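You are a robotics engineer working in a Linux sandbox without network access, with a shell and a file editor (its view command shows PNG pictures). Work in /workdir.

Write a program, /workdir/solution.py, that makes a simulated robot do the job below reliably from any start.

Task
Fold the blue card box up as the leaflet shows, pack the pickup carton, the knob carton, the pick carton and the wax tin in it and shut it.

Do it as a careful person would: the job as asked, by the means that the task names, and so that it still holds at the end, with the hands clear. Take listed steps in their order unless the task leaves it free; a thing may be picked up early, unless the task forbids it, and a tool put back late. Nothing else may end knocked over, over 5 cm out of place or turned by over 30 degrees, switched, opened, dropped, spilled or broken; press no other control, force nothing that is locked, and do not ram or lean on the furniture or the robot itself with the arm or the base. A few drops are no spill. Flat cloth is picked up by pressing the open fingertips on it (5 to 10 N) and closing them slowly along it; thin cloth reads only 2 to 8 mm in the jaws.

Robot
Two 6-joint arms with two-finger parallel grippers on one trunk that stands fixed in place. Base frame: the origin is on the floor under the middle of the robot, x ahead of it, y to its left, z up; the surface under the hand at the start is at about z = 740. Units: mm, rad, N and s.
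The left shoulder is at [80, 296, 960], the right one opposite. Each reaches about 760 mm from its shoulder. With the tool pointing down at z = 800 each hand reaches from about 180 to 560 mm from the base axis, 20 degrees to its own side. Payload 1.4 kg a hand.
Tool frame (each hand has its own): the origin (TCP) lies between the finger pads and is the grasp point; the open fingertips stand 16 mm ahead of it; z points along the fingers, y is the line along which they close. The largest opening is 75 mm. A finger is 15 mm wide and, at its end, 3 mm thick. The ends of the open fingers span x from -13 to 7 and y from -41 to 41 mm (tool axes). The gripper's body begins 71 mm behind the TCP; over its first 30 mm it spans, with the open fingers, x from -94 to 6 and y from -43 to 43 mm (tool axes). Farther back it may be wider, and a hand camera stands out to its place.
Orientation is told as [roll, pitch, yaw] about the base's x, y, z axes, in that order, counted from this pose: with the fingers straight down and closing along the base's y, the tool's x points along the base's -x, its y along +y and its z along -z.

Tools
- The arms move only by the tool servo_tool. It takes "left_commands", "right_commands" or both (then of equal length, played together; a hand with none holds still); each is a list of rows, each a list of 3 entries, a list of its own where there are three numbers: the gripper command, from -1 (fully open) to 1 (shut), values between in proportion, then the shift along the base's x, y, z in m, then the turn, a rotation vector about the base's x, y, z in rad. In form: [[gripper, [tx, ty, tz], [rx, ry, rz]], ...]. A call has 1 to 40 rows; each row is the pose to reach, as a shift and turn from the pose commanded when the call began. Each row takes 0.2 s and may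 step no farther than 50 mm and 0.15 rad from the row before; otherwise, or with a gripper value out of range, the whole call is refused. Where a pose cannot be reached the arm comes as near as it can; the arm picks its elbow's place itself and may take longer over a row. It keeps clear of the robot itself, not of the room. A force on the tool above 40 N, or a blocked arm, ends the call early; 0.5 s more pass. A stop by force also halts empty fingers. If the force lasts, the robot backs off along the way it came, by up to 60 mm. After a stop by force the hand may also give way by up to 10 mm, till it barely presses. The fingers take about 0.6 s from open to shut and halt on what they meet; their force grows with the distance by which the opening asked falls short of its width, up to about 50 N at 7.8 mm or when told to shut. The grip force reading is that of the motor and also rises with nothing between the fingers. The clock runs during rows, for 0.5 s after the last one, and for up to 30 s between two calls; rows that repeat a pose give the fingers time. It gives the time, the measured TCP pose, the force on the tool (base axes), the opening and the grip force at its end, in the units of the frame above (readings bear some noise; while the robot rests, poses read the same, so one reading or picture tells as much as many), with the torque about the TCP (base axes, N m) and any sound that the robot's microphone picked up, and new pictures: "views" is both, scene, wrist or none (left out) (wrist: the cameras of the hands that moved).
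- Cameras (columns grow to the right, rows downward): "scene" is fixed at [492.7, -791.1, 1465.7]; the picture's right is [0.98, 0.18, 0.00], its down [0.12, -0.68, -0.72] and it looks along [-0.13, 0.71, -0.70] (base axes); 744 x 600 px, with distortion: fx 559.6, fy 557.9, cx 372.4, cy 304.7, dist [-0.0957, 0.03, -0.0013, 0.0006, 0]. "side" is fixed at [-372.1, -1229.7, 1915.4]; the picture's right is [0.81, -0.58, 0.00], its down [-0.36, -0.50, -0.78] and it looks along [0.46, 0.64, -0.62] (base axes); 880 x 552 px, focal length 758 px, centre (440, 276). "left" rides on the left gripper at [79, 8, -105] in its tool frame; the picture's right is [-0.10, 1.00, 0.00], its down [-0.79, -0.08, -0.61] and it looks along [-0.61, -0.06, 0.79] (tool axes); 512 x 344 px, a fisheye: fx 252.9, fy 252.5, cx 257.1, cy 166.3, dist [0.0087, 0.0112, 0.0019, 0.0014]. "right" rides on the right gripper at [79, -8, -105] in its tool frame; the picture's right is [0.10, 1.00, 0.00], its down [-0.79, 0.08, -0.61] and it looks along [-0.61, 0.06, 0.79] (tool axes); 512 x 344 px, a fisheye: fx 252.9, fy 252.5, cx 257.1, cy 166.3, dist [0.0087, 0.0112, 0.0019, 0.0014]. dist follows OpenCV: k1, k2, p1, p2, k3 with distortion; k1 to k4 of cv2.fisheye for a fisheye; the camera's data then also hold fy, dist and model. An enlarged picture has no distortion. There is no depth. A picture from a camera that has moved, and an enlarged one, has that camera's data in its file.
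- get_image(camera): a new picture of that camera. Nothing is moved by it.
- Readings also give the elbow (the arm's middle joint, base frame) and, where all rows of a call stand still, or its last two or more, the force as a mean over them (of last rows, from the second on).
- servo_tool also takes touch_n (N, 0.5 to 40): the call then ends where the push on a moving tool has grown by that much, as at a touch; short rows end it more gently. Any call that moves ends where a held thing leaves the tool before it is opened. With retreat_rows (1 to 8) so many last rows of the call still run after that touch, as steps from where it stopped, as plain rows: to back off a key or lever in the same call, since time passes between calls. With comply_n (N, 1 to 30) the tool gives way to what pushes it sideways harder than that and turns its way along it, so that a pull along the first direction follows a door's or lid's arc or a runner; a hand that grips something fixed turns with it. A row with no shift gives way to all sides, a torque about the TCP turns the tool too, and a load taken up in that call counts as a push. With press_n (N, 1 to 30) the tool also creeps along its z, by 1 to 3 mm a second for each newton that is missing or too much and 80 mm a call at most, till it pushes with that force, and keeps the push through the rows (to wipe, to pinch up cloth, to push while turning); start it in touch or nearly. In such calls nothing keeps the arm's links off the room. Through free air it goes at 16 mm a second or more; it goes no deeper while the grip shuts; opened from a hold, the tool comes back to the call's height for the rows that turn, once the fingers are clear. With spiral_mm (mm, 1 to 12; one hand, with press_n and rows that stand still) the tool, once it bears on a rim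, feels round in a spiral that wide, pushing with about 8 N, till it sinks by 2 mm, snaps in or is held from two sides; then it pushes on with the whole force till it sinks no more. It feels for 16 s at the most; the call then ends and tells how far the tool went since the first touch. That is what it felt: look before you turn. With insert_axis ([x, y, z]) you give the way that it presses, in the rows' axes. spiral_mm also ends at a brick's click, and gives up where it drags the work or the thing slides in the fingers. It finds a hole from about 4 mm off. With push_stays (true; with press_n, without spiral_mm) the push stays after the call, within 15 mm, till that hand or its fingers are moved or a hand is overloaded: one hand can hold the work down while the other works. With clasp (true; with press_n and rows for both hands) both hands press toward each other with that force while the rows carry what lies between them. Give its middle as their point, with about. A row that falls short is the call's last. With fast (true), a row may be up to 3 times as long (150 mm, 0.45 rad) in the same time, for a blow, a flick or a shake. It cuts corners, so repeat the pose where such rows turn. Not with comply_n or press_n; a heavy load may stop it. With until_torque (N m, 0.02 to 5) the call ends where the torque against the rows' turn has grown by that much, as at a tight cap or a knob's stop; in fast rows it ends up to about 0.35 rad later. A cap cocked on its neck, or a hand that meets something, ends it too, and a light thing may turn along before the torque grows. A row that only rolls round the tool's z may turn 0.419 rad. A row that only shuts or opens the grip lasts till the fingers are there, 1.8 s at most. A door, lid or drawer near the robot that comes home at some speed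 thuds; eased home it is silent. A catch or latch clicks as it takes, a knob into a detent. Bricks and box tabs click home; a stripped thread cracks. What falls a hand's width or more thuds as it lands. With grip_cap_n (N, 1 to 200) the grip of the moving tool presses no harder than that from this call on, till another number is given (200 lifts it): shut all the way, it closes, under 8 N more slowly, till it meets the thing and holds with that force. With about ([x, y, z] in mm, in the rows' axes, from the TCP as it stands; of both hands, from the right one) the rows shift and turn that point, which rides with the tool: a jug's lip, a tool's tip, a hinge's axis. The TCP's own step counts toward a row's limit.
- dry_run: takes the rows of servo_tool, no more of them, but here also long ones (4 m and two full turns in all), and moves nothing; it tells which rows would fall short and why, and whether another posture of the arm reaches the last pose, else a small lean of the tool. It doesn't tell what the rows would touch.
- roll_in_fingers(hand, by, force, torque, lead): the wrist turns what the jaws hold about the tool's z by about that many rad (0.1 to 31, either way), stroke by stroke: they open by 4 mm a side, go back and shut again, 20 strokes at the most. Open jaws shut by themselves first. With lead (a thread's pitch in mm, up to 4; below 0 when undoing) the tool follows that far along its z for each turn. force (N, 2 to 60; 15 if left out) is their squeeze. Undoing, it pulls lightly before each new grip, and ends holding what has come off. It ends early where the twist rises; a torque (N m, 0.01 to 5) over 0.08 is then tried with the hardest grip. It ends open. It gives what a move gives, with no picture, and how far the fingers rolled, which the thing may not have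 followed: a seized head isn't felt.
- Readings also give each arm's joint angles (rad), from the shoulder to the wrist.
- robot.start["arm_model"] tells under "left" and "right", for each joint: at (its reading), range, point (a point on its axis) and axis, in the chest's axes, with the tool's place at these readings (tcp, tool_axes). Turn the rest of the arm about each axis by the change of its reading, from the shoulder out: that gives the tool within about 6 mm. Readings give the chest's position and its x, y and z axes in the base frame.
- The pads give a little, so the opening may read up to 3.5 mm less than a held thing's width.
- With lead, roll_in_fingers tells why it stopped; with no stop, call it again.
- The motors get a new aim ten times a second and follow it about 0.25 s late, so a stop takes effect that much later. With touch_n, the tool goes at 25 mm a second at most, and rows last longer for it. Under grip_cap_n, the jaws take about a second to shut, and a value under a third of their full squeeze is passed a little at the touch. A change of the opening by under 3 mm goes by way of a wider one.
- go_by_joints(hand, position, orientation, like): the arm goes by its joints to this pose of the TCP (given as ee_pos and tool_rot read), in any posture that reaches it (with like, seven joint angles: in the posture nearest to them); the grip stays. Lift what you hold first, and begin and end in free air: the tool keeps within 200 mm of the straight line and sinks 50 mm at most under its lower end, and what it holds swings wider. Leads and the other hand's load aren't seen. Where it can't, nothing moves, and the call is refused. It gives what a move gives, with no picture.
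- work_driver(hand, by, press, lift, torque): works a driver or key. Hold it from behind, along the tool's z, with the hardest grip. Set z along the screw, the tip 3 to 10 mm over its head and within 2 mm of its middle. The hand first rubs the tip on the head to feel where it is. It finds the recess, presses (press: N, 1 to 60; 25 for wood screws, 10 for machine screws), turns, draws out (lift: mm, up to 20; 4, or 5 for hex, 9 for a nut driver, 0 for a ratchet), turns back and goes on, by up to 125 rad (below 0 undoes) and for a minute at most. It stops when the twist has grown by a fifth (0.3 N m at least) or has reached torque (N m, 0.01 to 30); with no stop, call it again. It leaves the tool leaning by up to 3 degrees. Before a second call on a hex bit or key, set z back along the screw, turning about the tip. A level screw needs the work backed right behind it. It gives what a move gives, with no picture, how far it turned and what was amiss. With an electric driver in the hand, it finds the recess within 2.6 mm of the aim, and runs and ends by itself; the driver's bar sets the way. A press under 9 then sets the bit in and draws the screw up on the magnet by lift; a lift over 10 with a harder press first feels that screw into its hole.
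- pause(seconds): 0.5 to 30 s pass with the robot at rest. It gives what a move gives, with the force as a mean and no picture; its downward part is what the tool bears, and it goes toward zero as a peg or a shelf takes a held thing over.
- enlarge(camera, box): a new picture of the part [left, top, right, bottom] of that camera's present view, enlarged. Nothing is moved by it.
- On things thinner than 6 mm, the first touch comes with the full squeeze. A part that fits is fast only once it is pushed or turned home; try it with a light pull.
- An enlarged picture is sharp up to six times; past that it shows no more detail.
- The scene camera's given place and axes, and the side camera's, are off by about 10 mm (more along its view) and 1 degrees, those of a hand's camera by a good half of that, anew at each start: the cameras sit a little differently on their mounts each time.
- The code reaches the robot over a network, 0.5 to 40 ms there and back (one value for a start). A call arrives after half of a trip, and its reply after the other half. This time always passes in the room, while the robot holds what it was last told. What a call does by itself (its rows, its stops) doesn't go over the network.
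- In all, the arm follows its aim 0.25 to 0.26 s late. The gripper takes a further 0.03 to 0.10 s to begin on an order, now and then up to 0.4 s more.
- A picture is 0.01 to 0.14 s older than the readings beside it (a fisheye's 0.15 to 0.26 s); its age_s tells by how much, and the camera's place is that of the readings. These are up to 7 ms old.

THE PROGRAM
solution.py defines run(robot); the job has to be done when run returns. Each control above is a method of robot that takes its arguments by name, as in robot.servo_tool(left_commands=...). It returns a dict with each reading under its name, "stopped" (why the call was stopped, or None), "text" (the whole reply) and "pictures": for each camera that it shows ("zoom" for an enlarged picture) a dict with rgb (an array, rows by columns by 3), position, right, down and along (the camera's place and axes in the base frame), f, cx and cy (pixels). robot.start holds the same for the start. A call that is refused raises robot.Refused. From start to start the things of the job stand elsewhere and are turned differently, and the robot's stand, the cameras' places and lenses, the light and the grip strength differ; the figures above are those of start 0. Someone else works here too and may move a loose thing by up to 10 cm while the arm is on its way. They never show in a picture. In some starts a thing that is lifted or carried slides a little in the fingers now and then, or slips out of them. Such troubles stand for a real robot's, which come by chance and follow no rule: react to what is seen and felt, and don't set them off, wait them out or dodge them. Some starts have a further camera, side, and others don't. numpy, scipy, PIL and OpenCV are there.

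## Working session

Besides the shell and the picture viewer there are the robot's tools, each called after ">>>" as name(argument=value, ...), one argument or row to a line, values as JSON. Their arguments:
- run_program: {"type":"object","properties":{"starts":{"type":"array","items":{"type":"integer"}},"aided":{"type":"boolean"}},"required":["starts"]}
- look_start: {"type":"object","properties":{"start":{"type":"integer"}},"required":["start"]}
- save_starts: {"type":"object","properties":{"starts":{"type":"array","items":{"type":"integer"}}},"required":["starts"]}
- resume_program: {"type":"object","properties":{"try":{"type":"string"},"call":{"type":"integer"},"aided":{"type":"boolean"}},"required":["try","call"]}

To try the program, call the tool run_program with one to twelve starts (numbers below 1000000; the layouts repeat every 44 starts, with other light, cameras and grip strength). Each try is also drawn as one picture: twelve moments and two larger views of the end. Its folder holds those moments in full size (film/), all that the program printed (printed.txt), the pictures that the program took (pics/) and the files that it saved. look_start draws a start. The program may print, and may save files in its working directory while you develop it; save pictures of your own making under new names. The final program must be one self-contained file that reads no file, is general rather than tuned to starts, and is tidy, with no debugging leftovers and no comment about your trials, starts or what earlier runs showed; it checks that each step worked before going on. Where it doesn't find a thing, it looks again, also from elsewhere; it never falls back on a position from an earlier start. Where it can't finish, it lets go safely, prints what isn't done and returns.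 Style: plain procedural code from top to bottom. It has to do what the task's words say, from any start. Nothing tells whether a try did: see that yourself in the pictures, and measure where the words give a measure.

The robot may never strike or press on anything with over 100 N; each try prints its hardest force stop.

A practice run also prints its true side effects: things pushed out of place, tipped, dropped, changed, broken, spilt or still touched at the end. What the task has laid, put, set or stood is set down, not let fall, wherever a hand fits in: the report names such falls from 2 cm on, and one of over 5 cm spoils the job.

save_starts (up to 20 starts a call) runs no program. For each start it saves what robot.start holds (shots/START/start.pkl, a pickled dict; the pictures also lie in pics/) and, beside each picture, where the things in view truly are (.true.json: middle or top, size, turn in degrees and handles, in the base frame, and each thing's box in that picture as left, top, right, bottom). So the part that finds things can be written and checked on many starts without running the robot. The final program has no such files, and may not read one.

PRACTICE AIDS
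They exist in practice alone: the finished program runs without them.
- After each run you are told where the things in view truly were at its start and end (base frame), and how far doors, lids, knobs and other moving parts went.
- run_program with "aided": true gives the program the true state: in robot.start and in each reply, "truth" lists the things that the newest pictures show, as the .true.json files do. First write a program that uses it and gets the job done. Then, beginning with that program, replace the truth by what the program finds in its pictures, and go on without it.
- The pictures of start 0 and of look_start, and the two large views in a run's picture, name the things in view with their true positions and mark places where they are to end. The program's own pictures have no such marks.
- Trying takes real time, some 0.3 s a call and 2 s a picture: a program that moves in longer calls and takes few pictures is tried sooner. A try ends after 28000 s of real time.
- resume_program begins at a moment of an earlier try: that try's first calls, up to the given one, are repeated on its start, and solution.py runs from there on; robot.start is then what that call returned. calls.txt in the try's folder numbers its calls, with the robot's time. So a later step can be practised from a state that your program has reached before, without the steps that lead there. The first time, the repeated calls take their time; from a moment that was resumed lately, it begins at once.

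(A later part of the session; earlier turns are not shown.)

```bash
cd /workdir/dev; cat src/3_ways* src/4_plan*
```

```text
# ---------------------------------------------------------------- the moves, as way points
# A fold's way has four parts: coming near, the swing, the part that is followed closely, and leaving.

# The outline of the shut, wedge-shaped fingers in the tool's axes.
WEDGE = np.array([(x, y * (3.5 + 0.18 * d), TIP[2] - d)
                  for d in range(0, 46, 3) for x in (7, -3, -13 - 0.84 * d) for y in (-1, 1)])
SIDEWAYS_LIMIT = 8.0  # the soft wrist counts as blocked under much more side load than this


def bearable(lean, force):
    """The part of a downward force that a leaning tool can bear."""
    return min(force, SIDEWAYS_LIMIT / max(0.1, sin(lean)))


def across_hinge(box, name, grasp, out, up, lean, gap, finger, force=(0, 0), bearing=None):
    """A way point with the fingers closing across a hinge, in that hinge's axes.

    finger 1 is the outer one, -1 the inner one; a positive lean tips the hand inward;
    the force is given as (outward, up).
    """
    origin, axes = hinge(box, name)
    flip = grasp['flip']
    R = axes @ spin(0, rad(lean)) @ spin(1, rad(grasp['pitch'])) @ spin(2, np.pi * (flip < 0)) @ DOWNWARD
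    return fingertip(origin + axes @ [grasp['along'], out, up], R, gap, axes @ np.r_[0, force],
                     finger * flip, None if bearing is None else bearing * flip)


def against(box, name, u, v, R, force=0.0, clear=0.0, within=None, drag=0.0, face=-1):
    """Shut fingers against a panel's outer (-1) or inner (1) face, their tip over (u, v)."""
    Q, t = frame(box, name)
    wedge = (WEDGE - TIP) @ R.T @ Q + [u, v, 0]
    depth = (-face * wedge[within(wedge) if within else slice(None), 2]).max()
    return fingertip(Q @ [u, v, face * (HALF_CARD + clear + depth)] + t, R, 0, Q @ [0, drag, -face * force])


def lift_way(box, name, grasp):
    """The poses that bound a lift: astride the flat panel, and rolled inward."""
    width = PANELS[name].width
    return [across_hinge(box, name, grasp, width + 10, 45, 0, 75, 1),
            across_hinge(box, name, grasp, width + 10, -1, -3, 72, 1, (0, -15), 0),
            across_hinge(box, name, grasp, 3, 3, 18, width, -1, (-3, -19)),
            across_hinge(box, name, grasp, 3, 3, LIFT_ROLL, width, -1, (-3, -13)),
            across_hinge(box, name, grasp, 0, 55, LIFT_ROLL, width + 16, -1)]


LIFT_ROLL = 37


def push_way(box, name, grasp, over):
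    """The outer finger takes a raised panel's edge and bends it over to `over` degrees."""
    width, start = PANELS[name].width, np.clip(box[name], 3, 110)
    stiffness = {'side': 4.5, 'wing': 3.4, 'flap': 2.6}[name.rstrip('+-')]
    overlap = np.clip(width * sin(start) - 2, 4, 13)

    def at(angle, effort=1.0, clear=0.0, up=0.0):
        c, s = cos(angle), sin(angle)
        moment = effort * stiffness * min(0.38 * angle + 5.6, angle - start + 10)
        if angle < 90:
            out = width * c + HALF_CARD * s
            high = width * s - HALF_CARD * c - np.interp(angle, (75, 90), (overlap, overlap + 2))
            early = np.interp(angle, (30, 75), (1, 0))
            force = (-5 * effort * early - 1.3 * moment / width * (1 - early), 0.5 * moment / width * early)
        else:
            r = np.interp(angle, (90, 120, 160), (width - overlap - 2, width - 18, width - 15))
            out, high = r * c + HALF_CARD * s, r * s - HALF_CARD * c
            force = (-moment / r * s, moment / r * c)
        up += 8 * abs(sin(grasp['pitch']))  # the fingertip's lower corner leads
        return across_hinge(box, name, grasp, out + clear, high + up, np.interp(angle, (60, 90), (-8, 0)),
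                            np.interp(angle, (25, 80), (width + 14, 30)), 1, force)

    rest = 0.62 * (over - 9) - 12
    return ([at(start, 0, 9, 50), at(start, 0, 9, 4)],
            [at(start, 0, 8), at(start, 0), at(start, 0.5)] + [at(a) for a in np.linspace(start, max(start, 88), 11)],
            [at(a) for a in np.linspace(max(start, 88), over, 2 + int(abs(over - 88) / 12))[1:]] + [at(over)] * 2,
            [at(a, 0) for a in np.linspace(over, rest, 7)[1:]] + [at(rest, 0, 4, 50)])


def ear_way(box, name, grasp, over):
    """The shut fingers swing an ear round its upright hinge to `over` degrees."""
    s, end = (1 if name.endswith('+') else -1), PANELS[name].outward[1]

    def at(angle, effort=1.0, clear=0.0, height=28.0):
        R = leaning(box, grasp['yaw'] + s * end * (max(angle, 55) - 90), grasp['pitch'], end * grasp['lean'])
        return against({**box, name: angle}, name, s * (101.5 + height), end * 121.2, R,
                       effort * (0.0163 * angle + 0.3), clear, lambda wedge: s * wedge[:, 0] < 156)

    before, after = at(box[name], 0, 12), at(over - 55, 0, 6, 20)
    return ([shifted(before, 60 * UP), before],
            [at(a, height=np.interp(a, (80, 145), (32, 20))) for a in np.linspace(box[name], over, 13)],
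            [],
            [at(a, 0, height=20) for a in np.linspace(over, over - 55, 5)[1:]] + [after, shifted(after, 65 * UP)])


def nudge_way(box, name, grasp, to):
    """The shut fingers push a standing panel a little way in or out."""
    way_in = np.sign(to - box[name])
    r = PANELS[name].width - 15

    def at(angle, force=0.0, clear=0.0):
        off = way_in * (HALF_CARD + 5.5 + clear)
        return across_hinge(box, name, grasp, r * cos(angle) + off * sin(angle), r * sin(angle) - off * cos(angle),
                            0, 0, 0, (-way_in * force * sin(angle), way_in * force * cos(angle)))

    before, after = at(box[name], 0, 9), at(to - 14 * way_in, 0, 6)
    return ([shifted(before, 50 * UP), before],
            [at(a, f) for a, f in zip(np.linspace(box[name], to, 4), (0.5, 1.5, 2.5, 3))],
            [at(to, 3)],
            [at(to - 6 * way_in), after, shifted(after, 50 * UP)])


# Rolling the front over: the angles of the front wall, its top and the inner wall's added
# bend; the hand's lean and opening; the forces across and along the inner wall; and how far
# from its hinge the finger bears.
ROLL = np.array([(0, 0, 0, 28, 0, 0, 0, 48), (20, 7, 12, 28, 0, 2, 0, 40), (45, 8, 14, 28, 0, 3, 0, 36),
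                 (70, 8, 14, 28, 0, 3.5, 0, 28), (89, 10, 16, 28, 60, 6, 1, 17), (90, 30, 18, 25, 60, 10, 3.5, 18),
                 (90, 60, 18, 18, 56, 10, 3.5, 22), (90, 80, 20, 8, 46, 10, 3, 26)], float)


def roll_states(box):
    rows = [[np.interp(x, range(len(ROLL)), column) for column in ROLL.T] for x in np.arange(0, 7.1, 0.5)]
    bend = min(box['inner'], 20)
    return [({**box, 'front': row[0], 'top': row[1], 'inner': bend + row[2]}, row[3:]) for row in rows]


def roll_way(box, grasp):
    """The fingers raise the front wall by the inner wall and turn that down over the ears."""
    way = []
    for state, (lean, gap, across, along, r) in roll_states(box):
        R = leaning(box, 0, grasp['pitch'], lean)
        if state['front'] < 89:
            tip = against(state, 'inner', 0, 141.1 + r, R, within=lambda wedge: wedge[:, 1] < 192.5).p + R @ TIP
        else:
            tip = point(state, 'inner', 0, 141.1 + r, -HALF_CARD)
        way.append(fingertip(tip, R, gap, frame(state, 'inner')[0] @ [0, along, across], -1))
    return way


def astride_front(box, grasp, height, gap, force=0.0):
    """The fingers on both sides of the doubled front wall."""
    return fingertip(point(box, 'floor', 0, 82.9, height), leaning(box, 0, grasp['pitch']), gap, -force * UP, 1, 0)


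def pinch_wall(box, name, grasp, height, gap):
    thick = name == 'front'
    return across_hinge(box, name, grasp, -3.3 * thick, height, 0, gap, 0)


def pinch_flap(box, gap, r=22.0, force=0.0):
    """The fingers on both sides of the flap, coming from its edge."""
    Q, t = frame(box, 'flap')
    R = np.c_[np.cross(Q[:, 2], Q[:, 1]), Q[:, 2], Q[:, 1]]
    return fingertip(Q @ [-40, RIDGE - r, 0] + t, R, gap, force * frame(box, 'lid')[0][:, 2])


def behind_lid(box, force=0.0, clear=0.0):
    """The shut fingers behind the lid, just under its ridge."""
    slope = box['back'] + box['lid']
    lean = np.interp(slope, (10, 60, 125, 156), (28, 22, 22, 34))
    R, ahead = leaning(box, 0, 0, -lean), frame(box)[0][:, 1]
    if slope + lean < 100:
        tip = point(box, 'lid', -35, RIDGE) + 20 * R[:, 2] - (9 + clear) * R[:, 1]
    else:
        tip = point(box, 'lid', -35, RIDGE + 20, -HALF_CARD - clear - 3.5 * abs(sin(slope + lean)))
    return fingertip(tip, R, 0, force * (frame(box, 'lid')[0][:, 2] + np.interp(slope, (20, 70), (1.2, 0)) * ahead))


def astride_ridge(box, on_lid=0.0, on_flap=0.0, lean=None, gap=None, above=0.0, clear=0.0):
    """One fingertip on the lid and, unless lean and gap are given, the other on the flap."""
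    inner = point(box, 'lid', 45, RIDGE + 25, -HALF_CARD - above)
    span = (point(box, 'flap', 45, RIDGE - 31, -HALF_CARD - clear) - inner) @ frame(box)[0]
    gap = norm(span) if gap is None else gap
    R = leaning(box, 0, 0, deg(np.arctan2(-span[2], span[1])) if lean is None else lean)
    way = fingertip(inner, R, gap, on_lid * frame(box, 'lid')[0][:, 2], -1)
    return way._replace(load=way.load + fingertip(inner, R, gap, on_flap * frame(box, 'flap')[0][:, 2], 1).load)


def standing(place, height, grasp, gap, force=(0, 0, 0)):
    """The fingertips level, their lowest corner this high over a place (x, y, turn)."""
    R = spin(2, rad(place[2] + grasp['yaw'])) @ spin(1, rad(grasp['pitch'])) @ DOWNWARD
    return fingertip(np.r_[place[:2], TABLE + height + 10 * abs(sin(grasp['pitch']))], R, gap, force)


def astride_item(place, height, grasp, gap):
    """The fingers on both sides of a spare, their pads at its middle."""
    ahead = 8 * sin(-grasp['pitch']) - 2
    turn = place[2] + grasp['yaw']
    return standing(place + ahead * np.array([cos(turn), sin(turn), 0]), height, grasp, gap)


def drag_way(start, end, top, grasp, gap):
    """The fingertips press on a thing whose top is this high, and slide it over the table."""
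    down = -bearable(abs(grasp['pitch']) + 20, 10) * UP
    pull = down + np.r_[0.36 * norm(down) * (end - start)[:2] / norm((end - start)[:2]), 0]
    return [standing(place, top + height, grasp, gap, force) for place, height, force in (
        (start, 55, 0 * UP), (start, 7, 0 * UP), (start, -7, 0 * UP), (start, -5, down), (start, -5, pull),
        (end, -5, pull), (end, -5, down), (end, 0, 0 * UP), (end, 55, 0 * UP))]


def behind_box(box, height, down=0.0, ahead=0.0):
    """The shut fingers on the table behind the back wall, as a stop for the box."""
    return fingertip(over_floor(box, 10, -88.5 - 0.16 * max(height, 0), height), leaning(box, 0, 0, -9), 0,
                     frame(box)[0] @ [0, ahead, -down])


# ---------------------------------------------------------------- clearances

# Balls that cover an arm: link, centre in its axes, radius, and the finger that it rides on.
ARM_BALLS = [(1, 60, 0, 60, 30, 0), (1, 131, 0, 55, 36, 0), (1, 190, 0, 60, 28, 0), (2, 4, 13, -2, 41, 0),
             (2, 1, -17, -1, 38, 0), (2, 71, 0, -79, 36, 0), (2, 67, 0, -48, 33, 0), (3, -10, 0, 2, 35, 0),
             (3, 0, 0, -26, 31, 0), (4, -44, 0, -110, 30, 0), (4, 86, 0, -124, 15, 0), (4, 41, 0, -116, 7, 0)]
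ARM_BALLS += [(4, x, y, -80, 11, 0) for x in (-5, -45, -85) for y in (-35, 35)]
FINGER_BALLS = [(4, x, f * r, TIP[2] - d, r, f) for f in (-1, 1)
                for d, r, back in ((12, 3, 23), (28, 4.5, 37), (46, 6.5, 52), (62, 9, 72), (77, 12, 93))
                for x in np.linspace(7 - r, r - back, 3)]
BALLS = np.array(ARM_BALLS + FINGER_BALLS, float)
RADII = BALLS[:, 4]
BODY = len(ARM_BALLS)
PLATE = np.array([[-200, -500, 800], [160, 500, 860]])  # what the arms stand on
AMPLE = 22.0  # more clearance than this is no better

# The x of the table's near edge and of the leaflet's foot, and an added margin round the robot itself.
room = {'near': 0.0, 'far': 900.0, 'margin': 0.0}


def balls_at(hand, q, gap):
    parts = links(hand, q)
    centres = []
    for link in range(1, 5):
        origin, R = parts[link]
        own = BALLS[BALLS[:, 0] == link]
        local = own[:, 1:4] + np.multiply.outer(np.multiply.outer(gap, own[:, 5]), [0, 0.5, 0])
        centres.append(origin[..., None, :] + local @ np.swapaxes(R, -1, -2))
    return np.concatenate(centres, -2)


def off_room(balls):
    """Clearance from the table and the leaning leaflet."""
    x, height = balls[..., :BODY, 0], balls[..., :BODY, 2] - TABLE
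    leaflet = 0.82 * (room['far'] + 0.7 * height - x)
    return (np.minimum(leaflet, height) - RADII[:BODY]).min(-1)


def off_stand(hand, q):
    """Clearance from the robot's own stand, which it keeps as if the fingers were open."""
    balls = balls_at(hand, q, np.full(q.shape[:-1], 75))
    plate = norm(np.maximum(np.maximum(PLATE[0] - balls, balls - PLATE[1]), 0), axis=-1) - 6
    foot = np.hypot(np.hypot(balls[..., 0] - 60, np.abs(balls[..., 1]) - 300), np.maximum(balls[..., 2] - 970, 0)) - 68
    return (np.minimum(plate, foot) - RADII).min(-1) - room['margin']


def off_panels(balls, states, names=FOLDS):
    """Clearance from those of the named panels that are raised in these states."""
    least = np.full(balls.shape[:-2], 99.0)
    for state, name in product(states, names):
        if outline(state, name)[:, 2].max() > TABLE + 8:
            R, t = frame(state, name)
            beyond = (balls - t) @ (R @ BOUNDS[name][0].T) - BOUNDS[name][1]
            gaps = np.hypot(np.maximum(beyond[..., :-2].max(-1), 0), beyond[..., -1] + HALF_CARD) - RADII
            least = np.minimum(least, gaps.min(-1) - HALF_CARD)
    return least


def off_arm(balls, others):
    """Clearance from the other arm in all of the given poses."""
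    others = others.reshape(-1, len(BALLS), 3)
    flat = others.reshape(-1, 3)
    squares = (balls * balls).sum(-1)[..., None] + (flat * flat).sum(-1) - 2 * balls @ flat.T
    return ((np.sqrt(np.maximum(squares, 0)) - np.tile(RADII, len(others))).min(-1) - RADII).min(-1) - 4 - room['margin']


def off_limits(slack):
    """The joints' distance from their stops, as a clearance."""
    return 4 * deg(slack) - 8


def off_robot(hand, q, load):
    """Clearance from the stand and the joints' stops, also of the aims that give this load."""
    aims = q - arms[hand]['offset'] + joint_give(hand, q, load)
    return np.min([off_limits(np.minimum(aims - JOINT_MIN, JOINT_MAX - aims).min(-1)) + 8,
                   off_stand(hand, q), off_stand(hand, aims)], 0)


def sweep(hand, way):
    """The arm's balls along a way, and its least clearance from the room and the robot itself."""
    q, slack = inverse(hand, np.array([w.p for w in way]), np.array([w.R for w in way]))
    balls = balls_at(hand, q, np.array([w.gap for w in way]))
    least = min(off_limits(slack).min(), off_room(balls).min())
    if least > -20:
        least = min(least, off_robot(hand, q, np.array([w.load for w in way])).min())
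    return balls, least


# ---------------------------------------------------------------- choosing hands and grasps

HOLD_POSES = [(lean, from_rotvec(rad(lean) * np.array([cos(toward), sin(toward), 0])) @ spin(2, rad(yaw)) @ DOWNWARD)
              for lean, toward in [(0, 0)] + list(product((15, 28, 40), range(0, 360, 30)))
              for yaw in range(-180, 180, 30)]
# Places to hold the box down: u, v and a cost.
ON_FLOOR = [(u, v, abs(u) / 30) for u in (-60, -30, 0, 30, 60) for v in (-50, -20, 15, 50)]
ON_FRONT = [(u, v, v / 12) for u in (-60, -20, 20, 60) for v in (110, 165)]
ON_LID = [(u, v, abs(u) / 30) for u in (-60, -30, 0, 30, 60) for v in (-155, -185, -220)]

Plan = namedtuple('Plan', 'score hand grasp balls hold')
NO_PLAN = Plan(-99, None, None, None, None)


def options(**choices):
    """All grasps that these choices give, the earlier choices being the preferred ones."""
    return [(1.5 * sum(rank for rank, _ in picks), {key: value for key, (_, value) in zip(choices, picks)})
            for picks in product(*map(enumerate, choices.values()))]


def plan_hold(hand, states, spots, others):
    """The best way for this hand to press the box down, clear of the folding and the other arm."""
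    spots = [s for s in spots if over_floor(states[0], s[0], s[1], 0)[0] > room['near'] + 25]
    if not spots:
        return -99, None
    tips = np.array([over_floor(states[0], u, v, 2 * HALF_CARD) for u, v, _ in spots])
    spot, pose = np.divmod(np.arange(len(spots) * len(HOLD_POSES)), len(HOLD_POSES))
    R = np.array([R for _, R in HOLD_POSES])[pose]
    cost = (np.array([lean for lean, _ in HOLD_POSES])[pose] / 12) ** 2 + np.array(spots)[spot, 2]
    q, slack = inverse(hand, tips[spot] - R @ TIP, R)
    usable = np.flatnonzero(off_limits(slack) > 0)
    best = (-99, None)
    for chunk in np.array_split(usable[np.argsort(cost[usable])], 1 + len(usable) // 150):
        if not len(chunk) or best[0] > AMPLE - cost[chunk[0]]:
            break
        balls = balls_at(hand, q[chunk], np.zeros(len(chunk)))
        least = np.min([off_limits(slack[chunk]), off_room(balls), off_arm(balls, others),
                        off_robot(hand, q[chunk], np.r_[-17 * UP, 0, 0, 0]), 1.5 * off_panels(balls, states)], 0)
        score = np.minimum(least, AMPLE) - cost[chunk] * np.clip(least / AMPLE, 0, 0.9)
        k = chunk[score.argmax()]
        if score.max() > best[0]:
            best = (score.max(), (spots[spot[k]][:2], R[k]))
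    return best


def plan(box, make_way, grasps, touched=(), states=None, spots=None, clutter=None):
    """The best grasp for a move and, if spots are given, how the other hand holds the box."""
    still = [name for name in FOLDS if name not in carried_by(touched)]
    rated = []
    for cost, grasp in grasps:
        balls, least = sweep(grasp['hand'], make_way(grasp))
        if least > -20:
            least = min(least, 1.5 * off_panels(balls, [box], still).min() + 6)
            if clutter is not None:
                least = min(least, (np.maximum(on_map(clutter, balls), balls[..., 2] - TABLE - 36) - RADII).min() + 10)
        score = min(least, AMPLE) - cost * np.clip(least / AMPLE, 0, 0.9)
        rated.append(Plan(score, grasp['hand'], grasp, balls, None))
    rated.sort(key=lambda option: -option.score)
    if spots is None:
        return rated[0]
    best = rated[0]._replace(score=-99)
    for option in rated[:10]:
        if option.score <= best.score or best.score > 12:
            break
        score, hold = plan_hold(OTHER[option.hand], states, spots, option.balls)
        if min(score, option.score) > best.score:
            best = option._replace(score=min(score, option.score), hold=hold)
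    return best


def plan_lift(box, name):
    def on_table(grasp):
        return lift_way(box, name, grasp)[1].p[0] > room['near'] + 12 + 36 * (name in ('side-', 'wing-'))
    reach = 12 if name.startswith('wing') else 35
    grasps = options(hand=('right', 'left'), flip=(1, -1), along=(0, -reach, reach), pitch=(3, -3))
    grasps = [option for option in grasps if on_table(option[1])]
    return plan(box, lambda grasp: lift_way(box, name, grasp), grasps, [name]) if grasps else NO_PLAN


def fold_way(box, name, grasp, over):
    if over < box[name] + 25:
        return nudge_way(box, name, grasp, over)
    return (ear_way if 'ear' in name else push_way)(box, name, grasp, over)


def plan_fold(box, name, over):
    if 'ear' in name:
        grasps = options(hand=('left', 'right'), yaw=(0, 180), lean=(20, 35), pitch=(0, -15, 15, -30, 30))
    else:
        reach = 15 if name.startswith('wing') else 45
        grasps = options(hand=('right', 'left'), flip=(1, -1), along=(0, -reach, reach), pitch=(0, -12, 12, -22, 22))
    if 'lid' in lineage(name):
        spots = ON_LID
    else:
        spots = ON_FLOOR + (ON_FRONT if name.startswith('side') and box['inner'] < 5 else [])

    def key_poses(grasp):
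        before, swing, closely, after = fold_way(box, name, grasp, over)
        return before + swing[3::3] + closely[::2] + after[-1:]
    states = [{**box, name: angle} for angle in np.linspace(box[name], over, 5)]
    return plan(box, key_poses, grasps, [name], states, spots)


def plan_roll(box):
    def key_poses(grasp):
        return roll_way(box, grasp)[::2] + [astride_front(box, grasp, height, 38) for height in (7, 70)]
    states = [state for state, _ in roll_states(box)[::2]]
    return plan(box, key_poses, options(hand=('left',), pitch=(0, -6, 6)), ['front', 'side+', 'side-'], states,
                [spot for spot in ON_FLOOR if abs(spot[0]) < 40 and spot[1] < 0])


def standing_walls(box):
    return [name for name in ('front', 'side-', 'side+') if 70 < box[name] < 105]


def drag_point(box):
    return np.r_[point(box, 'floor', 0, -60)[:2], 0]


def plan_move(box, goal):
    """How to move the box: by a wall, or, while none stands, by pressing on it."""
    walls = standing_walls(box)
    if not walls:
        grasps = options(hand=('right', 'left'), yaw=(0, 30, -30, 60, -60), pitch=(0, -12, -24))
        return plan(box, lambda grasp: drag_way(drag_point(box), drag_point(goal), 3, grasp, 60), grasps)
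    grasps = options(hand=('right', 'left'), wall=walls, flip=(1, -1), along=(0, -40, 40), pitch=(0, -15, 15, -28, 28))

    def key_poses(grasp):
        return [pinch_wall(state, grasp['wall'], grasp, height, 36) for state in (box, goal) for height in (25, 80)]
    return plan(box, key_poses, grasps, FOLDS)
```

```bash
cd /workdir/dev; cat src/5_motion* src/8_look*; cat x/log.py
```

```text
# ---------------------------------------------------------------- moving the arms

link = {}  # the robot
now = {}  # its latest readings
# For each arm: its goal (a way point), the aim last sent, the lead that makes up for joint
# friction, the true joints less the read ones, and where it holds the box down, if it does.
arms = {}
box = {}  # the box as it is believed to be


def measured(hand):
    R = Rotation.from_euler('xyz', now[hand + '_tool_rot']).as_matrix() @ DOWNWARD
    return Way(np.array(now[hand + '_ee_pos'], float), R, opening(hand))


def opening(hand):
    return float(np.clip(now[hand + '_finger_gap'], 0, 75))


def true_joints(hand):
    return joints_at(hand, measured(hand)) + arms[hand]['offset']


def true_pose(hand):
    return Way(*forward(hand, true_joints(hand)), opening(hand))


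def goal(hand):
    return arms[hand]['goal']


def balls_of(hand):
    return balls_at(hand, true_joints(hand), opening(hand))


def between(a, b, s):
    return Way(a.p + (b.p - a.p) * s, from_rotvec(to_rotvec(b.R @ a.R.T) * s) @ a.R, b.gap,
               a.load + (b.load - a.load) * s)


def apart(a, b):
    return norm(a.p - b.p), norm(to_rotvec(a.R @ b.R.T))


def reset_aim(hand):
    """Makes the arm's present pose its aim; after a stop the aim is not known exactly."""
    pose = measured(hand)
    arms[hand]['aim'] = pose._replace(gap=arms[hand]['aim'].gap)
    try:
        now.update(link['robot'].go_by_joints(hand=hand, position=now[hand + '_ee_pos'],
                                              orientation=now[hand + '_tool_rot'], like=now[hand + '_joint angles']))
    except link['robot'].Refused:
        pass  # back_off does it again in free air


def send(hand, aims, **extra):
    """Plays aims as rows of servo_tool. Gives False where a held thing slipped out meanwhile."""
    arm, kept = arms[hand], True
    while aims:
        rows, last = [], arm['aim']
        for aim in aims:
            far, turned = apart(last, aim)
            count = 1 + int(max(far / 48, turned / 0.14))
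            rows += [between(last, aim, (i + 1) / count) for i in range(count)]
            last = aim
        commands = [[float(np.clip(1 - row.gap / 37.5, -1, 1)), ((row.p - arm['aim'].p) / 1000).tolist(),
                     to_rotvec(row.R @ arm['aim'].R.T).tolist()] for row in rows[:40]]
        try:
            now.update(link['robot'].servo_tool(**{hand + '_commands': commands}, **extra))
        except link['robot'].Refused as refusal:
            raise Setback(str(refusal)) from None
        arm['aim'], aims, stop = rows[:40][-1], rows[40:], now['stopped']
        link['clicked'] |= 'click' in now['text']
        short = re.search(r'as far as the arm can: row ([\d, ]+)', now['text'])
        if stop or short and int(short[1].split(',')[-1]) == len(commands):
            holding = arms[OTHER[hand]]['aim']
            for each in SIDE:
                reset_aim(each)
            if not stop or 'the robot' in stop or 'other arm' in stop:
                room['margin'] += 6
            if not stop or 'left the tool' not in stop:
                raise Setback(stop or 'the arm fell short')
            kept, aims = False, rows[int(re.search(r'row (\d+)', stop)[1]) - 1:]
            send(OTHER[hand], [holding])
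    return kept


def play(hand, rows):
    """Sends true way points, making up for the joints' offsets, friction and give."""
    arm, aims = arms[hand], []
    lead, before = arm['lead'], joints_at(hand, arm['goal'])
    for row in rows:
        q, slack = inverse(hand, row.p, row.R)
        lead = np.clip(lead + 1.5 * (q - before), np.minimum(-JOINT_FRICTION, lead), np.maximum(JOINT_FRICTION, lead))
        aim, before = q - arm['offset'] + lead + joint_give(hand, q, row.load), q
        if min(slack, (aim - JOINT_MIN).min(), (JOINT_MAX - aim).min()) < -0.09:
            raise Setback('out of reach')
        aims.append(Way(*forward(hand, np.clip(aim, JOINT_MIN + 0.006, JOINT_MAX - 0.006)), row.gap))
    arm.update(goal=rows[-1], lead=lead)
    return send(hand, aims)


def move(hand, *ways, step=30):
    """Goes through way points, at most `step` mm a row."""
    rows, last = [], goal(hand)
    for way in ways:
        far, turned = apart(last, way)
        change = way.gap - last.gap
        count = max(1, int(np.ceil(max(far / step, turned / min(0.12, step / 60), abs(change) / max(1.5 * step, 6.5),
                                       norm((way.load - last.load)[:3]) / 3) - 1e-6)))
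        stages = max(1, min(count, int(abs(change) / 3.2)))  # the fingers take no smaller steps
        for s in np.arange(1, count + 1) / count:
            rows.append(between(last, way, s)._replace(gap=last.gap + change * np.ceil(s * stages - 1e-9) / stages))
        last = way
    return play(hand, rows)


def grip(hand, gap, rows=3):
    return play(hand, [goal(hand)._replace(gap=gap)] * rows)


def settle(hand, within=1.2, times=2):
    """Makes up for what the joints' friction has left of the way."""
    arm = arms[hand]
    for _ in range(times):
        if norm(true_pose(hand).p - goal(hand).p) < within:
            return
        short = joints_at(hand, goal(hand)) - true_joints(hand)
        arm['lead'] = np.clip(arm['lead'] + short * (1 + 0.5 * (short * arm['lead'] < 0)),
                              -3 * JOINT_FRICTION, 3 * JOINT_FRICTION)
        play(hand, [goal(hand)])


def follow(hand, ways):
    """Pushes through way points one by one, adding the force that the last ones have lacked."""
    added = np.zeros(3)
    for way in ways:
        force = way.load[:3] + added
        excess = force - (force @ way.R[:, 2]) * way.R[:, 2]
        excess *= max(0, 1 - SIDEWAYS_LIMIT * 1.15 / (norm(excess) + 1e-9))
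        move(hand, way._replace(load=way.load + np.r_[added - excess, 0, 0, 0]), step=8)
        added += 0.8 * force_to_shift(hand, true_joints(hand), way.p - true_pose(hand).p) - excess
        added *= min(1, 9 / (norm(added) + 1e-9))


def wait(seconds):
    now.update(link['robot'].pause(seconds=seconds))


def set_offset(hand, offset):
    """Takes a new estimate of the joints' offsets without moving the arm."""
    arm = arms[hand]
    p, R = forward(hand, joints_at(hand, arm['goal']) + offset - arm['offset'])
    arm.update(goal=arm['goal']._replace(p=p, R=R), offset=offset)


def raised(hand, p, R, height):
    """Joint angles for these poses, lifted until the hand's lowest point is at this height."""
    corners = np.array([(0, 40, 16), (0, -40, 16), (90, 0, -115), (-94, 43, -71), (-94, -43, -71)])
    lowest = p[..., 2] + (R[..., 2, :] @ corners.T).min(-1)
    q = inverse(hand, p + np.maximum(0, height - lowest)[..., None] * UP, R)[0]
    return np.clip(q, JOINT_MIN + 0.05, JOINT_MAX - 0.05)


def route(hand, target):
    """The joint angles of a free way to the target, and whether the other arm is clear of it."""
    ends = np.array([joints_at(hand, goal(hand)), joints_at(hand, target)])
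    other, best = balls_of(OTHER[hand]), None
    for height, first, last in product((815, 860, 920, 990), (0, 130), (0, 130)):
        stops = [ends[0]]
        for way, aside in ((goal(hand), 0), (goal(hand), first), (target, last), (target, 0)):
            low = min(height, 860) if max(first, last) and not aside else height
            stops.append(raised(hand, way.p + [0, SIDE[hand] * aside, 0], way.R, low))
        stops.append(ends[1])
        legs = [np.linspace(a, b, 2 + int(np.abs(b - a).max() / 0.06))[1:] for a, b in zip(stops, stops[1:])
                if np.abs(b - a).max() > 1e-3]
        legs = [raised(hand, *forward(hand, leg), min(height, 860, TABLE + 75)) if 0 < i < len(legs) - 1 else leg
                for i, leg in enumerate(legs)]
        q = np.vstack([ends[:1], *legs])
        balls = balls_at(hand, q, np.full(len(q), max(target.gap, goal(hand).gap)))
        clear = np.array([off_arm(balls, other), off_room(balls), off_stand(hand, q), off_panels(balls, [box])])
        lack = np.maximum(np.minimum(12, clear[:, [0, -1]].min(1) - 3) - clear.min(1), 0)
        cost = 10 * lack.sum() + np.abs(np.diff(q, axis=0)).max(1).sum()
        if best is None or cost < best[0]:
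            best = (cost, q, lack[0] < 4 and clear[0, -1] > 0)
        if not lack.any() and not max(first, last):
            break
    return best[1:]


def travel(hand, target):
    """Goes over everything to the target."""
    let_go(hand)
    q, free = route(hand, target)
    if not free and arms[OTHER[hand]]['hold'] is None and not is_parked(OTHER[hand]):
        park(OTHER[hand])
        q, free = route(hand, target)
    set_offset(hand, rad(belief['mean'][OFFSETS[hand]]))
    gap = min(goal(hand).gap, target.gap)
    ways, last = [], q[0]
    for qi in q[1:-1]:
        if np.abs(qi - last).max() > 0.065:
            ways.append(Way(*forward(hand, qi), gap if len(ways) < 2 else target.gap))
            last = qi
    return move(hand, *ways, target, step=45)


def parking(hand):
    return Way(np.array([290, 330.0 * SIDE[hand], 990]), DOWNWARD, goal(hand).gap)


def is_parked(hand):
    return norm(goal(hand).p - parking(hand).p) < 40


def park(hand):
    if not is_parked(hand):
        travel(hand, parking(hand))


def stand_aside(plan):
    """Parks the idle arm if it is in the way of a plan."""
    if off_arm(plan.balls, balls_of(OTHER[plan.hand])).min() < 25:
        park(OTHER[plan.hand])


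def carrying(hand):
    return goal(hand).gap == 0 and opening(hand) > 25


def hold_down(hand, u, v, R, force, height=2 * HALF_CARD):
    """Presses the box on the table with the shut fingertips."""
    def at(above, down=0.0):
        return fingertip(over_floor(box, u, v, height + above), R, 0, -down * UP)
    approach(hand, lambda: at(45))
    move(hand, at(7))
    settle(hand, 2)
    move(hand, at(-4), at(-2, bearable(deg(np.arccos(-R[2, 2])), force)), step=4)
    arms[hand]['hold'] = (u, v)
    expect_slide(2.5)


def brace(hand, force):
    """Changes the force of a hand that holds the box down."""
    way = goal(hand)
    move(hand, fingertip(way.p + way.R @ TIP, way.R, 0, force))


def let_go(hand):
    if arms[hand]['hold'] is not None:
        arms[hand]['hold'] = None
        way = goal(hand)
        move(hand, shifted(way, 2 * UP), shifted(way, 10 * UP), step=8)
        expect_slide(2.5)


def back_off():
    """After a setback: takes all force off, lets go of the box and lifts both hands clear."""
    for hand in sorted(SIDE, key=lambda each: arms[each]['hold'] is not None):
        pose, asked = true_pose(hand), goal(hand).gap
        arms[hand].update(goal=pose._replace(gap=asked), lead=np.zeros(6), hold=None)
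        if pose.gap > asked + 1.5 and not carrying(hand):
            grip(hand, min(75, pose.gap + 16))
        if pose.p[2] < 900:
            move(hand, Way(*forward(hand, raised(hand, pose.p + 15 * UP, pose.R, 830)), goal(hand).gap), step=15)
        reset_aim(hand)
    expect_slide(8)


# ---------------------------------------------------------------- looking

def viewpoint(target, height, yaw=0, pitch=0, roll=0, gap=75):
    """The pose whose camera, this high over the target, has it in the free half of its picture."""
    R = spin(2, rad(yaw)) @ spin(1, rad(pitch)) @ spin(0, rad(roll)) @ DOWNWARD
    ray = R @ [-sin(20), 0, cos(20)]
    return Way(target + ray * height / ray[2] - R @ [79, 0, -105], R, gap)


def look(hand):
    """Takes a picture and learns from it. Gives it, and whether it bore the belief out."""
    shot = take_shot(hand)
    fits = study(shot)
    if fits:
        set_offset(hand, rad(belief['mean'][OFFSETS[hand]] + belief['mean'][POSTURE[hand]]))
    return shot, fits


def view_gain(hand, view, wanted):
    """How much of the wanted numbers' doubt a picture from this pose should take away."""
    q = joints_at(hand, view) - arms[hand]['offset']
    shot = masked(Shot(hand, q, view.gap, balls_of(OTHER[hand])))
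    edges = edges_in_view(shot, belief['mean'])
    if edges.weight.sum() < 25:
        return 0
    slopes, cov = edge_slopes(shot, belief['mean'], edges), belief['cov'].copy()
    cov[POSTURE[hand]] = cov[:, POSTURE[hand]] = 0
    cov[POSTURE[hand], POSTURE[hand]] = 0.3 ** 2
    after = np.linalg.inv(np.linalg.inv(cov) + slopes.T * edges.weight @ slopes / 3 ** 2)
    return np.log(cov.diagonal()[wanted] / after.diagonal()[wanted]).sum()


def best_view(hands, targets, wanted):
    """Of some free poses drawn by lot, the one that tells most about the wanted numbers."""
    lots, rated = link['lots'], []
    for _ in range(600):
        hand, target = hands[lots.integers(len(hands))], targets[lots.integers(len(targets))]
        view = viewpoint(target, *lots.uniform([200, -100, -30, -35], [330, 100, 20, 35]), goal(hand).gap)
        balls, least = sweep(hand, [view])
        if (least > 15 and (balls[0, :, 2] - RADII).min() > 825 and off_panels(balls, [box])[0] > 20
                and off_arm(balls, balls_of(OTHER[hand]))[0] > 15 and (view.p + view.R @ lenses[hand]['at'])[0] > 200):
            far = np.abs(joints_at(hand, view) - joints_at(hand, goal(hand))).max()
            rated.append((view_gain(hand, view, wanted) / (1 + 0.12 * far), hand, view))
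            if len(rated) == 30:
                break
    if not rated:
        raise Failure('no free view of the box')
    return max(rated, key=lambda option: option[0])[1:]


def inspect(*names):
    """Looks at the box from elsewhere until its place and these folds are known."""
    for _ in range(6):
        unknown = [name for name in names if doubt(name) > 3.5]
        if not unknown and doubt('x') < 7:
            return
        hand, view = best_view([hand for hand in SIDE if arms[hand]['hold'] is None and not carrying(hand)],
                               [outline(box, name).mean(0) for name in ['floor'] + unknown],
                               [STATE_KEYS.index(key) for key in unknown or ('x', 'y', 'turn')])
        travel(hand, view)
        if not look(hand)[1]:
            expect_slide(20)
    raise Failure('the box cannot be made out')


def approach(hand, first):
    """Goes to a move's first way point, as first() gives it, and looks at the box from there."""
    planned = first()
    travel(hand, planned)
    if not look(hand)[1]:
        raise Setback('the box is not as expected')
    far, turned = apart(planned, first())
    if far > 30 or turned > 0.25:
        raise Setback('the box has been moved')


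def view_of(hand, x, y, height, yaw):
    """A reachable pose that shows this place of the table."""
    views = [viewpoint(np.array([x, y, TABLE]), height, yaw * share, pitch)
             for share in (1, 0.5, 0) for pitch in (0, -12, 10, -24, -36)]
    return max(views, key=lambda view: min(sweep(hand, [view])[1], 12))


def sight(name):
    """Finds a spare afresh: where it was last seen, or else anywhere on the table."""
    last = [(*items[name][:2], yaw) for yaw in (0, -45)] if name in items else []
    for x, y, yaw in last + [(x, y, yaw) for yaw in (25, -35) for y in (150, -50, 320) for x in (300, 560)]:
        travel('left', view_of('left', x, y, 290, yaw))
        rating, place = find_item(look('left')[0], name)
        if rating > 0.7:
            items[name] = place
            return
    raise Failure(f'the {name} cannot be found')


def survey():
    """Finds the box, calibrates both arms on it, and maps the table."""
    shots = []
    for hand, places in (('right', ((330, -500), (540, -350), (340, -190))), ('left', ((290, 200), (590, 170), (440, 0)))):
        park(OTHER[hand])
        for x, y in places:
            travel(hand, view_of(hand, x, y, 340, 0))
            shots.append(take_shot(hand))
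        calibrate_mount(shots[-len(places):])
    shots = sorted(map(masked, shots), key=lambda shot: -np.count_nonzero((shot.blue > 0.5) & shot.seen))
    for shot in shots:
        study(shot)
    inspect()
    for hand in ('left', 'right'):
        park(OTHER[hand])
        for _ in range(3):
            travel(*best_view([hand], [over_floor(box, 0, v, 0) for v in (100, -50, -220)], OFFSETS[hand]))
            shots.append(look(hand)[0])
    for hand in SIDE:
        redraw(POSTURE[hand], 0, 0.3)
    map_table(shots)
    for name in ITEMS:
        rating, place = max((find_item(shot, name) for shot in shots), key=lambda found: found[0])
        if rating > 0.75:
            items[name] = place
        else:
            sight(name)
    sort_clutter()


# ---- development logging
import pickle,time,traceback,base64
DEV=dict(n=0,depth=0,shots=0,stop=None,resume=None); LOG=open('log.txt','w'); TRACE=[]
AB={'right side':'side-','left side':'side+','right front ear':'front ear-','left front ear':'front ear+','right back ear':'back ear-','left back ear':'back ear+','front wall':'front','wall top':'top','inner wall':'inner','back wall':'back','lid':'lid','right lid wing':'wing-','left lid wing':'wing+','lid flap':'flap'}
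SH={'side':'S','front ear':'FE','back ear':'BE','wing':'W','front':'FW','top':'WT','inner':'IW','back':'BW','lid':'LID','flap':'FL'}
def short(n): b=n.rstrip('+-'); return SH.get(b,b)+n[len(b):]
def say(*a): print(f"{DEV['n']:4d} {now.get('time',0):5.0f}",' '*DEV['depth']+' '.join(map(str,a)),file=LOG,flush=True)
def truth():
    T={}
    for t in now.get('truth',[]):
        n=t['name']
        if n=='blue card box': T.update(x=t['centre'][0],y=t['centre'][1],turn=wrapped(t['yaw']+180))
        elif 'now' in t and 'blue' in n: T[AB[n[14:]]]=t['now']
        elif n in ITEMS: T[n]=np.r_[t['centre'],t['yaw']]
    return T
class Spy:
    def __init__(s,r): s.r=r; s.start=r.start; s.Refused=r.Refused
    def __getattr__(s,name):
        def call(**k):
            r=getattr(s.r,name)(**k); DEV['n']+=1
            TRACE.append(dict(n=DEV['n'],name=name,k={a:(len(b) if isinstance(b,list) else b) for a,b in k.items()},arms={h:dict(arms[h]) for h in arms},box=dict(box),r={a:b for a,b in r.items() if a!='pictures'}))
            t=r['text']
            if r.get('stopped'): say('STOP',r['stopped'][:130])
            for w in ('click','thud','crack','would meet','short of','could not'):
                if w in t: i=t.index(w); say('TEXT',t[max(0,i-50):i+50].replace('\n',' '))
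            return r
        return call
def fmt(a):
    if isinstance(a,Plan): return f'P({a.score:.0f} {a.grasp} {a.hold and a.hold[0]})'.replace("'",'')
    if isinstance(a,dict): return '('+' '.join(f'{a[k]:.0f}' for k in ('x','y','turn'))+')' if 'turn' in a else str(a).replace("'",'')
    if isinstance(a,(float,np.floating)): return f'{a:.0f}'
    if isinstance(a,np.ndarray): return str(a.round()) if a.size<5 else '.'
    if isinstance(a,tuple): return ' '.join(map(fmt,a))
    return '.' if callable(a) or isinstance(a,list) else str(a)
def traced(name,result=False,quiet=False):
    f=globals()[name]
    def g(*a,**k):
        if not quiet: say(name,*map(fmt,a))
        DEV['depth']+=1; t=time.process_time()
        try:
            r=f(*a,**k)
            if result: say(name+' ->',fmt(r),f'{time.process_time()-t:.0f}s')
            return r
        except (Setback,Failure) as e:
            if not hasattr(e,'told'): e.told=1; say('!!',type(e).__name__,str(e)[:130])
            raise
        finally: DEV['depth']-=1
    globals()[name]=g
for n_ in 'fold crease lift bend move_box put_aside drag_nearer pack pick_up put_down sight roll_front press_front swing_back lower_lid tuck_flap back_off hold_down'.split(): traced(n_)
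for n_ in 'choose_place make_room'.split(): traced(n_,True,True)
for n_ in 'approach inspect travel'.split(): traced(n_,False,True)
_study,_find=study,find_item
def study(shot):
    b0={k:v.copy() for k,v in belief.items()}; box0=dict(box); t=time.process_time(); ok=_study(shot); T=truth(); DEV['shots']+=1
    pickle.dump(dict(shot=tuple(shot._replace(rgb=shot.rgb.round().astype(np.uint8),blue=None,contrast=None,seen=None)),belief=b0,after=belief['mean'].copy(),load=goal(shot.hand).load,T=T,n=DEV['n'],room={k:room[k] for k in ('near','far')},wood=lenses[shot.hand].get('wood')),open(f"shot{DEV['shots']:03d}.pkl",'wb'))
    _,w,th=agreement(shot,belief['mean'])
    pos=' '.join(f"{box[k]:.0f}"+(f"({box[k]-T[k]:+.0f})" if k in T else '') for k in ('x','y','turn'))
    ang=[f"{short(k)}={box[k]:.0f}"+('?' if doubt(k)>3.5 else '')+(f"/{T[k]:.0f}" if k in T else '') for k in FOLDS if abs(box[k]-box0[k])>2.5 or doubt(k)>3.5 or b0['cov'][3+FOLDS.index(k),3+FOLDS.index(k)]>12 or k in T and abs(T[k]-box[k])>3]
    say(f"look#{DEV['shots']}{shot.hand[0]}",'ok' if ok else 'BAD',f'{(w*th).sum():.0f}/{w.sum():.0f}',pos,*ang); return ok
def find_item(shot,name,base=0.0):
    r=_find(shot,name,base); T=truth()
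    if DEV['shots']>12: say('item',name,f'{r[0]:.2f}',fmt(r[1]),fmt(T.get(name)))
    return r
def snapshot(k):
    pickle.dump(dict(k=k,n=DEV['n'],shots=DEV['shots'],belief=belief,arms={h:{a:tuple(b) if isinstance(b,Way) else b for a,b in arms[h].items()} for h in arms},box=box,items=items,room=room,wood={h:lenses[h].get('wood') for h in SIDE},lots=link['lots']),open(f'state{k}.pkl','wb'))
def run(robot):
    t0=time.process_time(); begin(Spy(robot)); first=0
    pickle.dump({h:{k:v for k,v in lenses[h].items()} for h in SIDE},open('lenses.pkl','wb'))
    if DEV['resume']:
        S=pickle.loads(base64.b64decode(DEV['resume'])); first=S['k']; DEV.update(n=S['n'],shots=S['shots']); link['lots']=S['lots']
        for a,b in ((belief,'belief'),(box,'box'),(items,'items'),(room,'room')): a.update(S[b])
        for h in SIDE:
            arms[h]={a:Way(*b) if a in('goal','aim') else b for a,b in S['arms'][h].items()}
            if S['wood'][h] is not None: lenses[h]['wood']=S['wood'][h]
    try:
        for k,(name,step) in enumerate(STEPS):
            if k<first: continue
            if k==DEV['stop']: break
            if k: snapshot(k)
            say('==',k,name,f'cpu {time.process_time()-t0:.0f}'); room['margin']=0.; step()
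            if k==0: say('room',room['near'],room['far'],*[n[:6]+fmt(p) for n,p in items.items()])
        else: k+=1
        snapshot(k); print('reached',k); persist(withdraw)
    except Failure as e: print('FAILED in',k,e)
    except Exception: say(traceback.format_exc()); print('CRASH in',k,traceback.format_exc()[-400:])
    finally:
        pickle.dump([{**t,'arms':{h:{a:tuple(b) if isinstance(b,Way) else b for a,b in x.items()} for h,x in t['arms'].items()}} for t in TRACE],open('trace.pkl','wb'))
```

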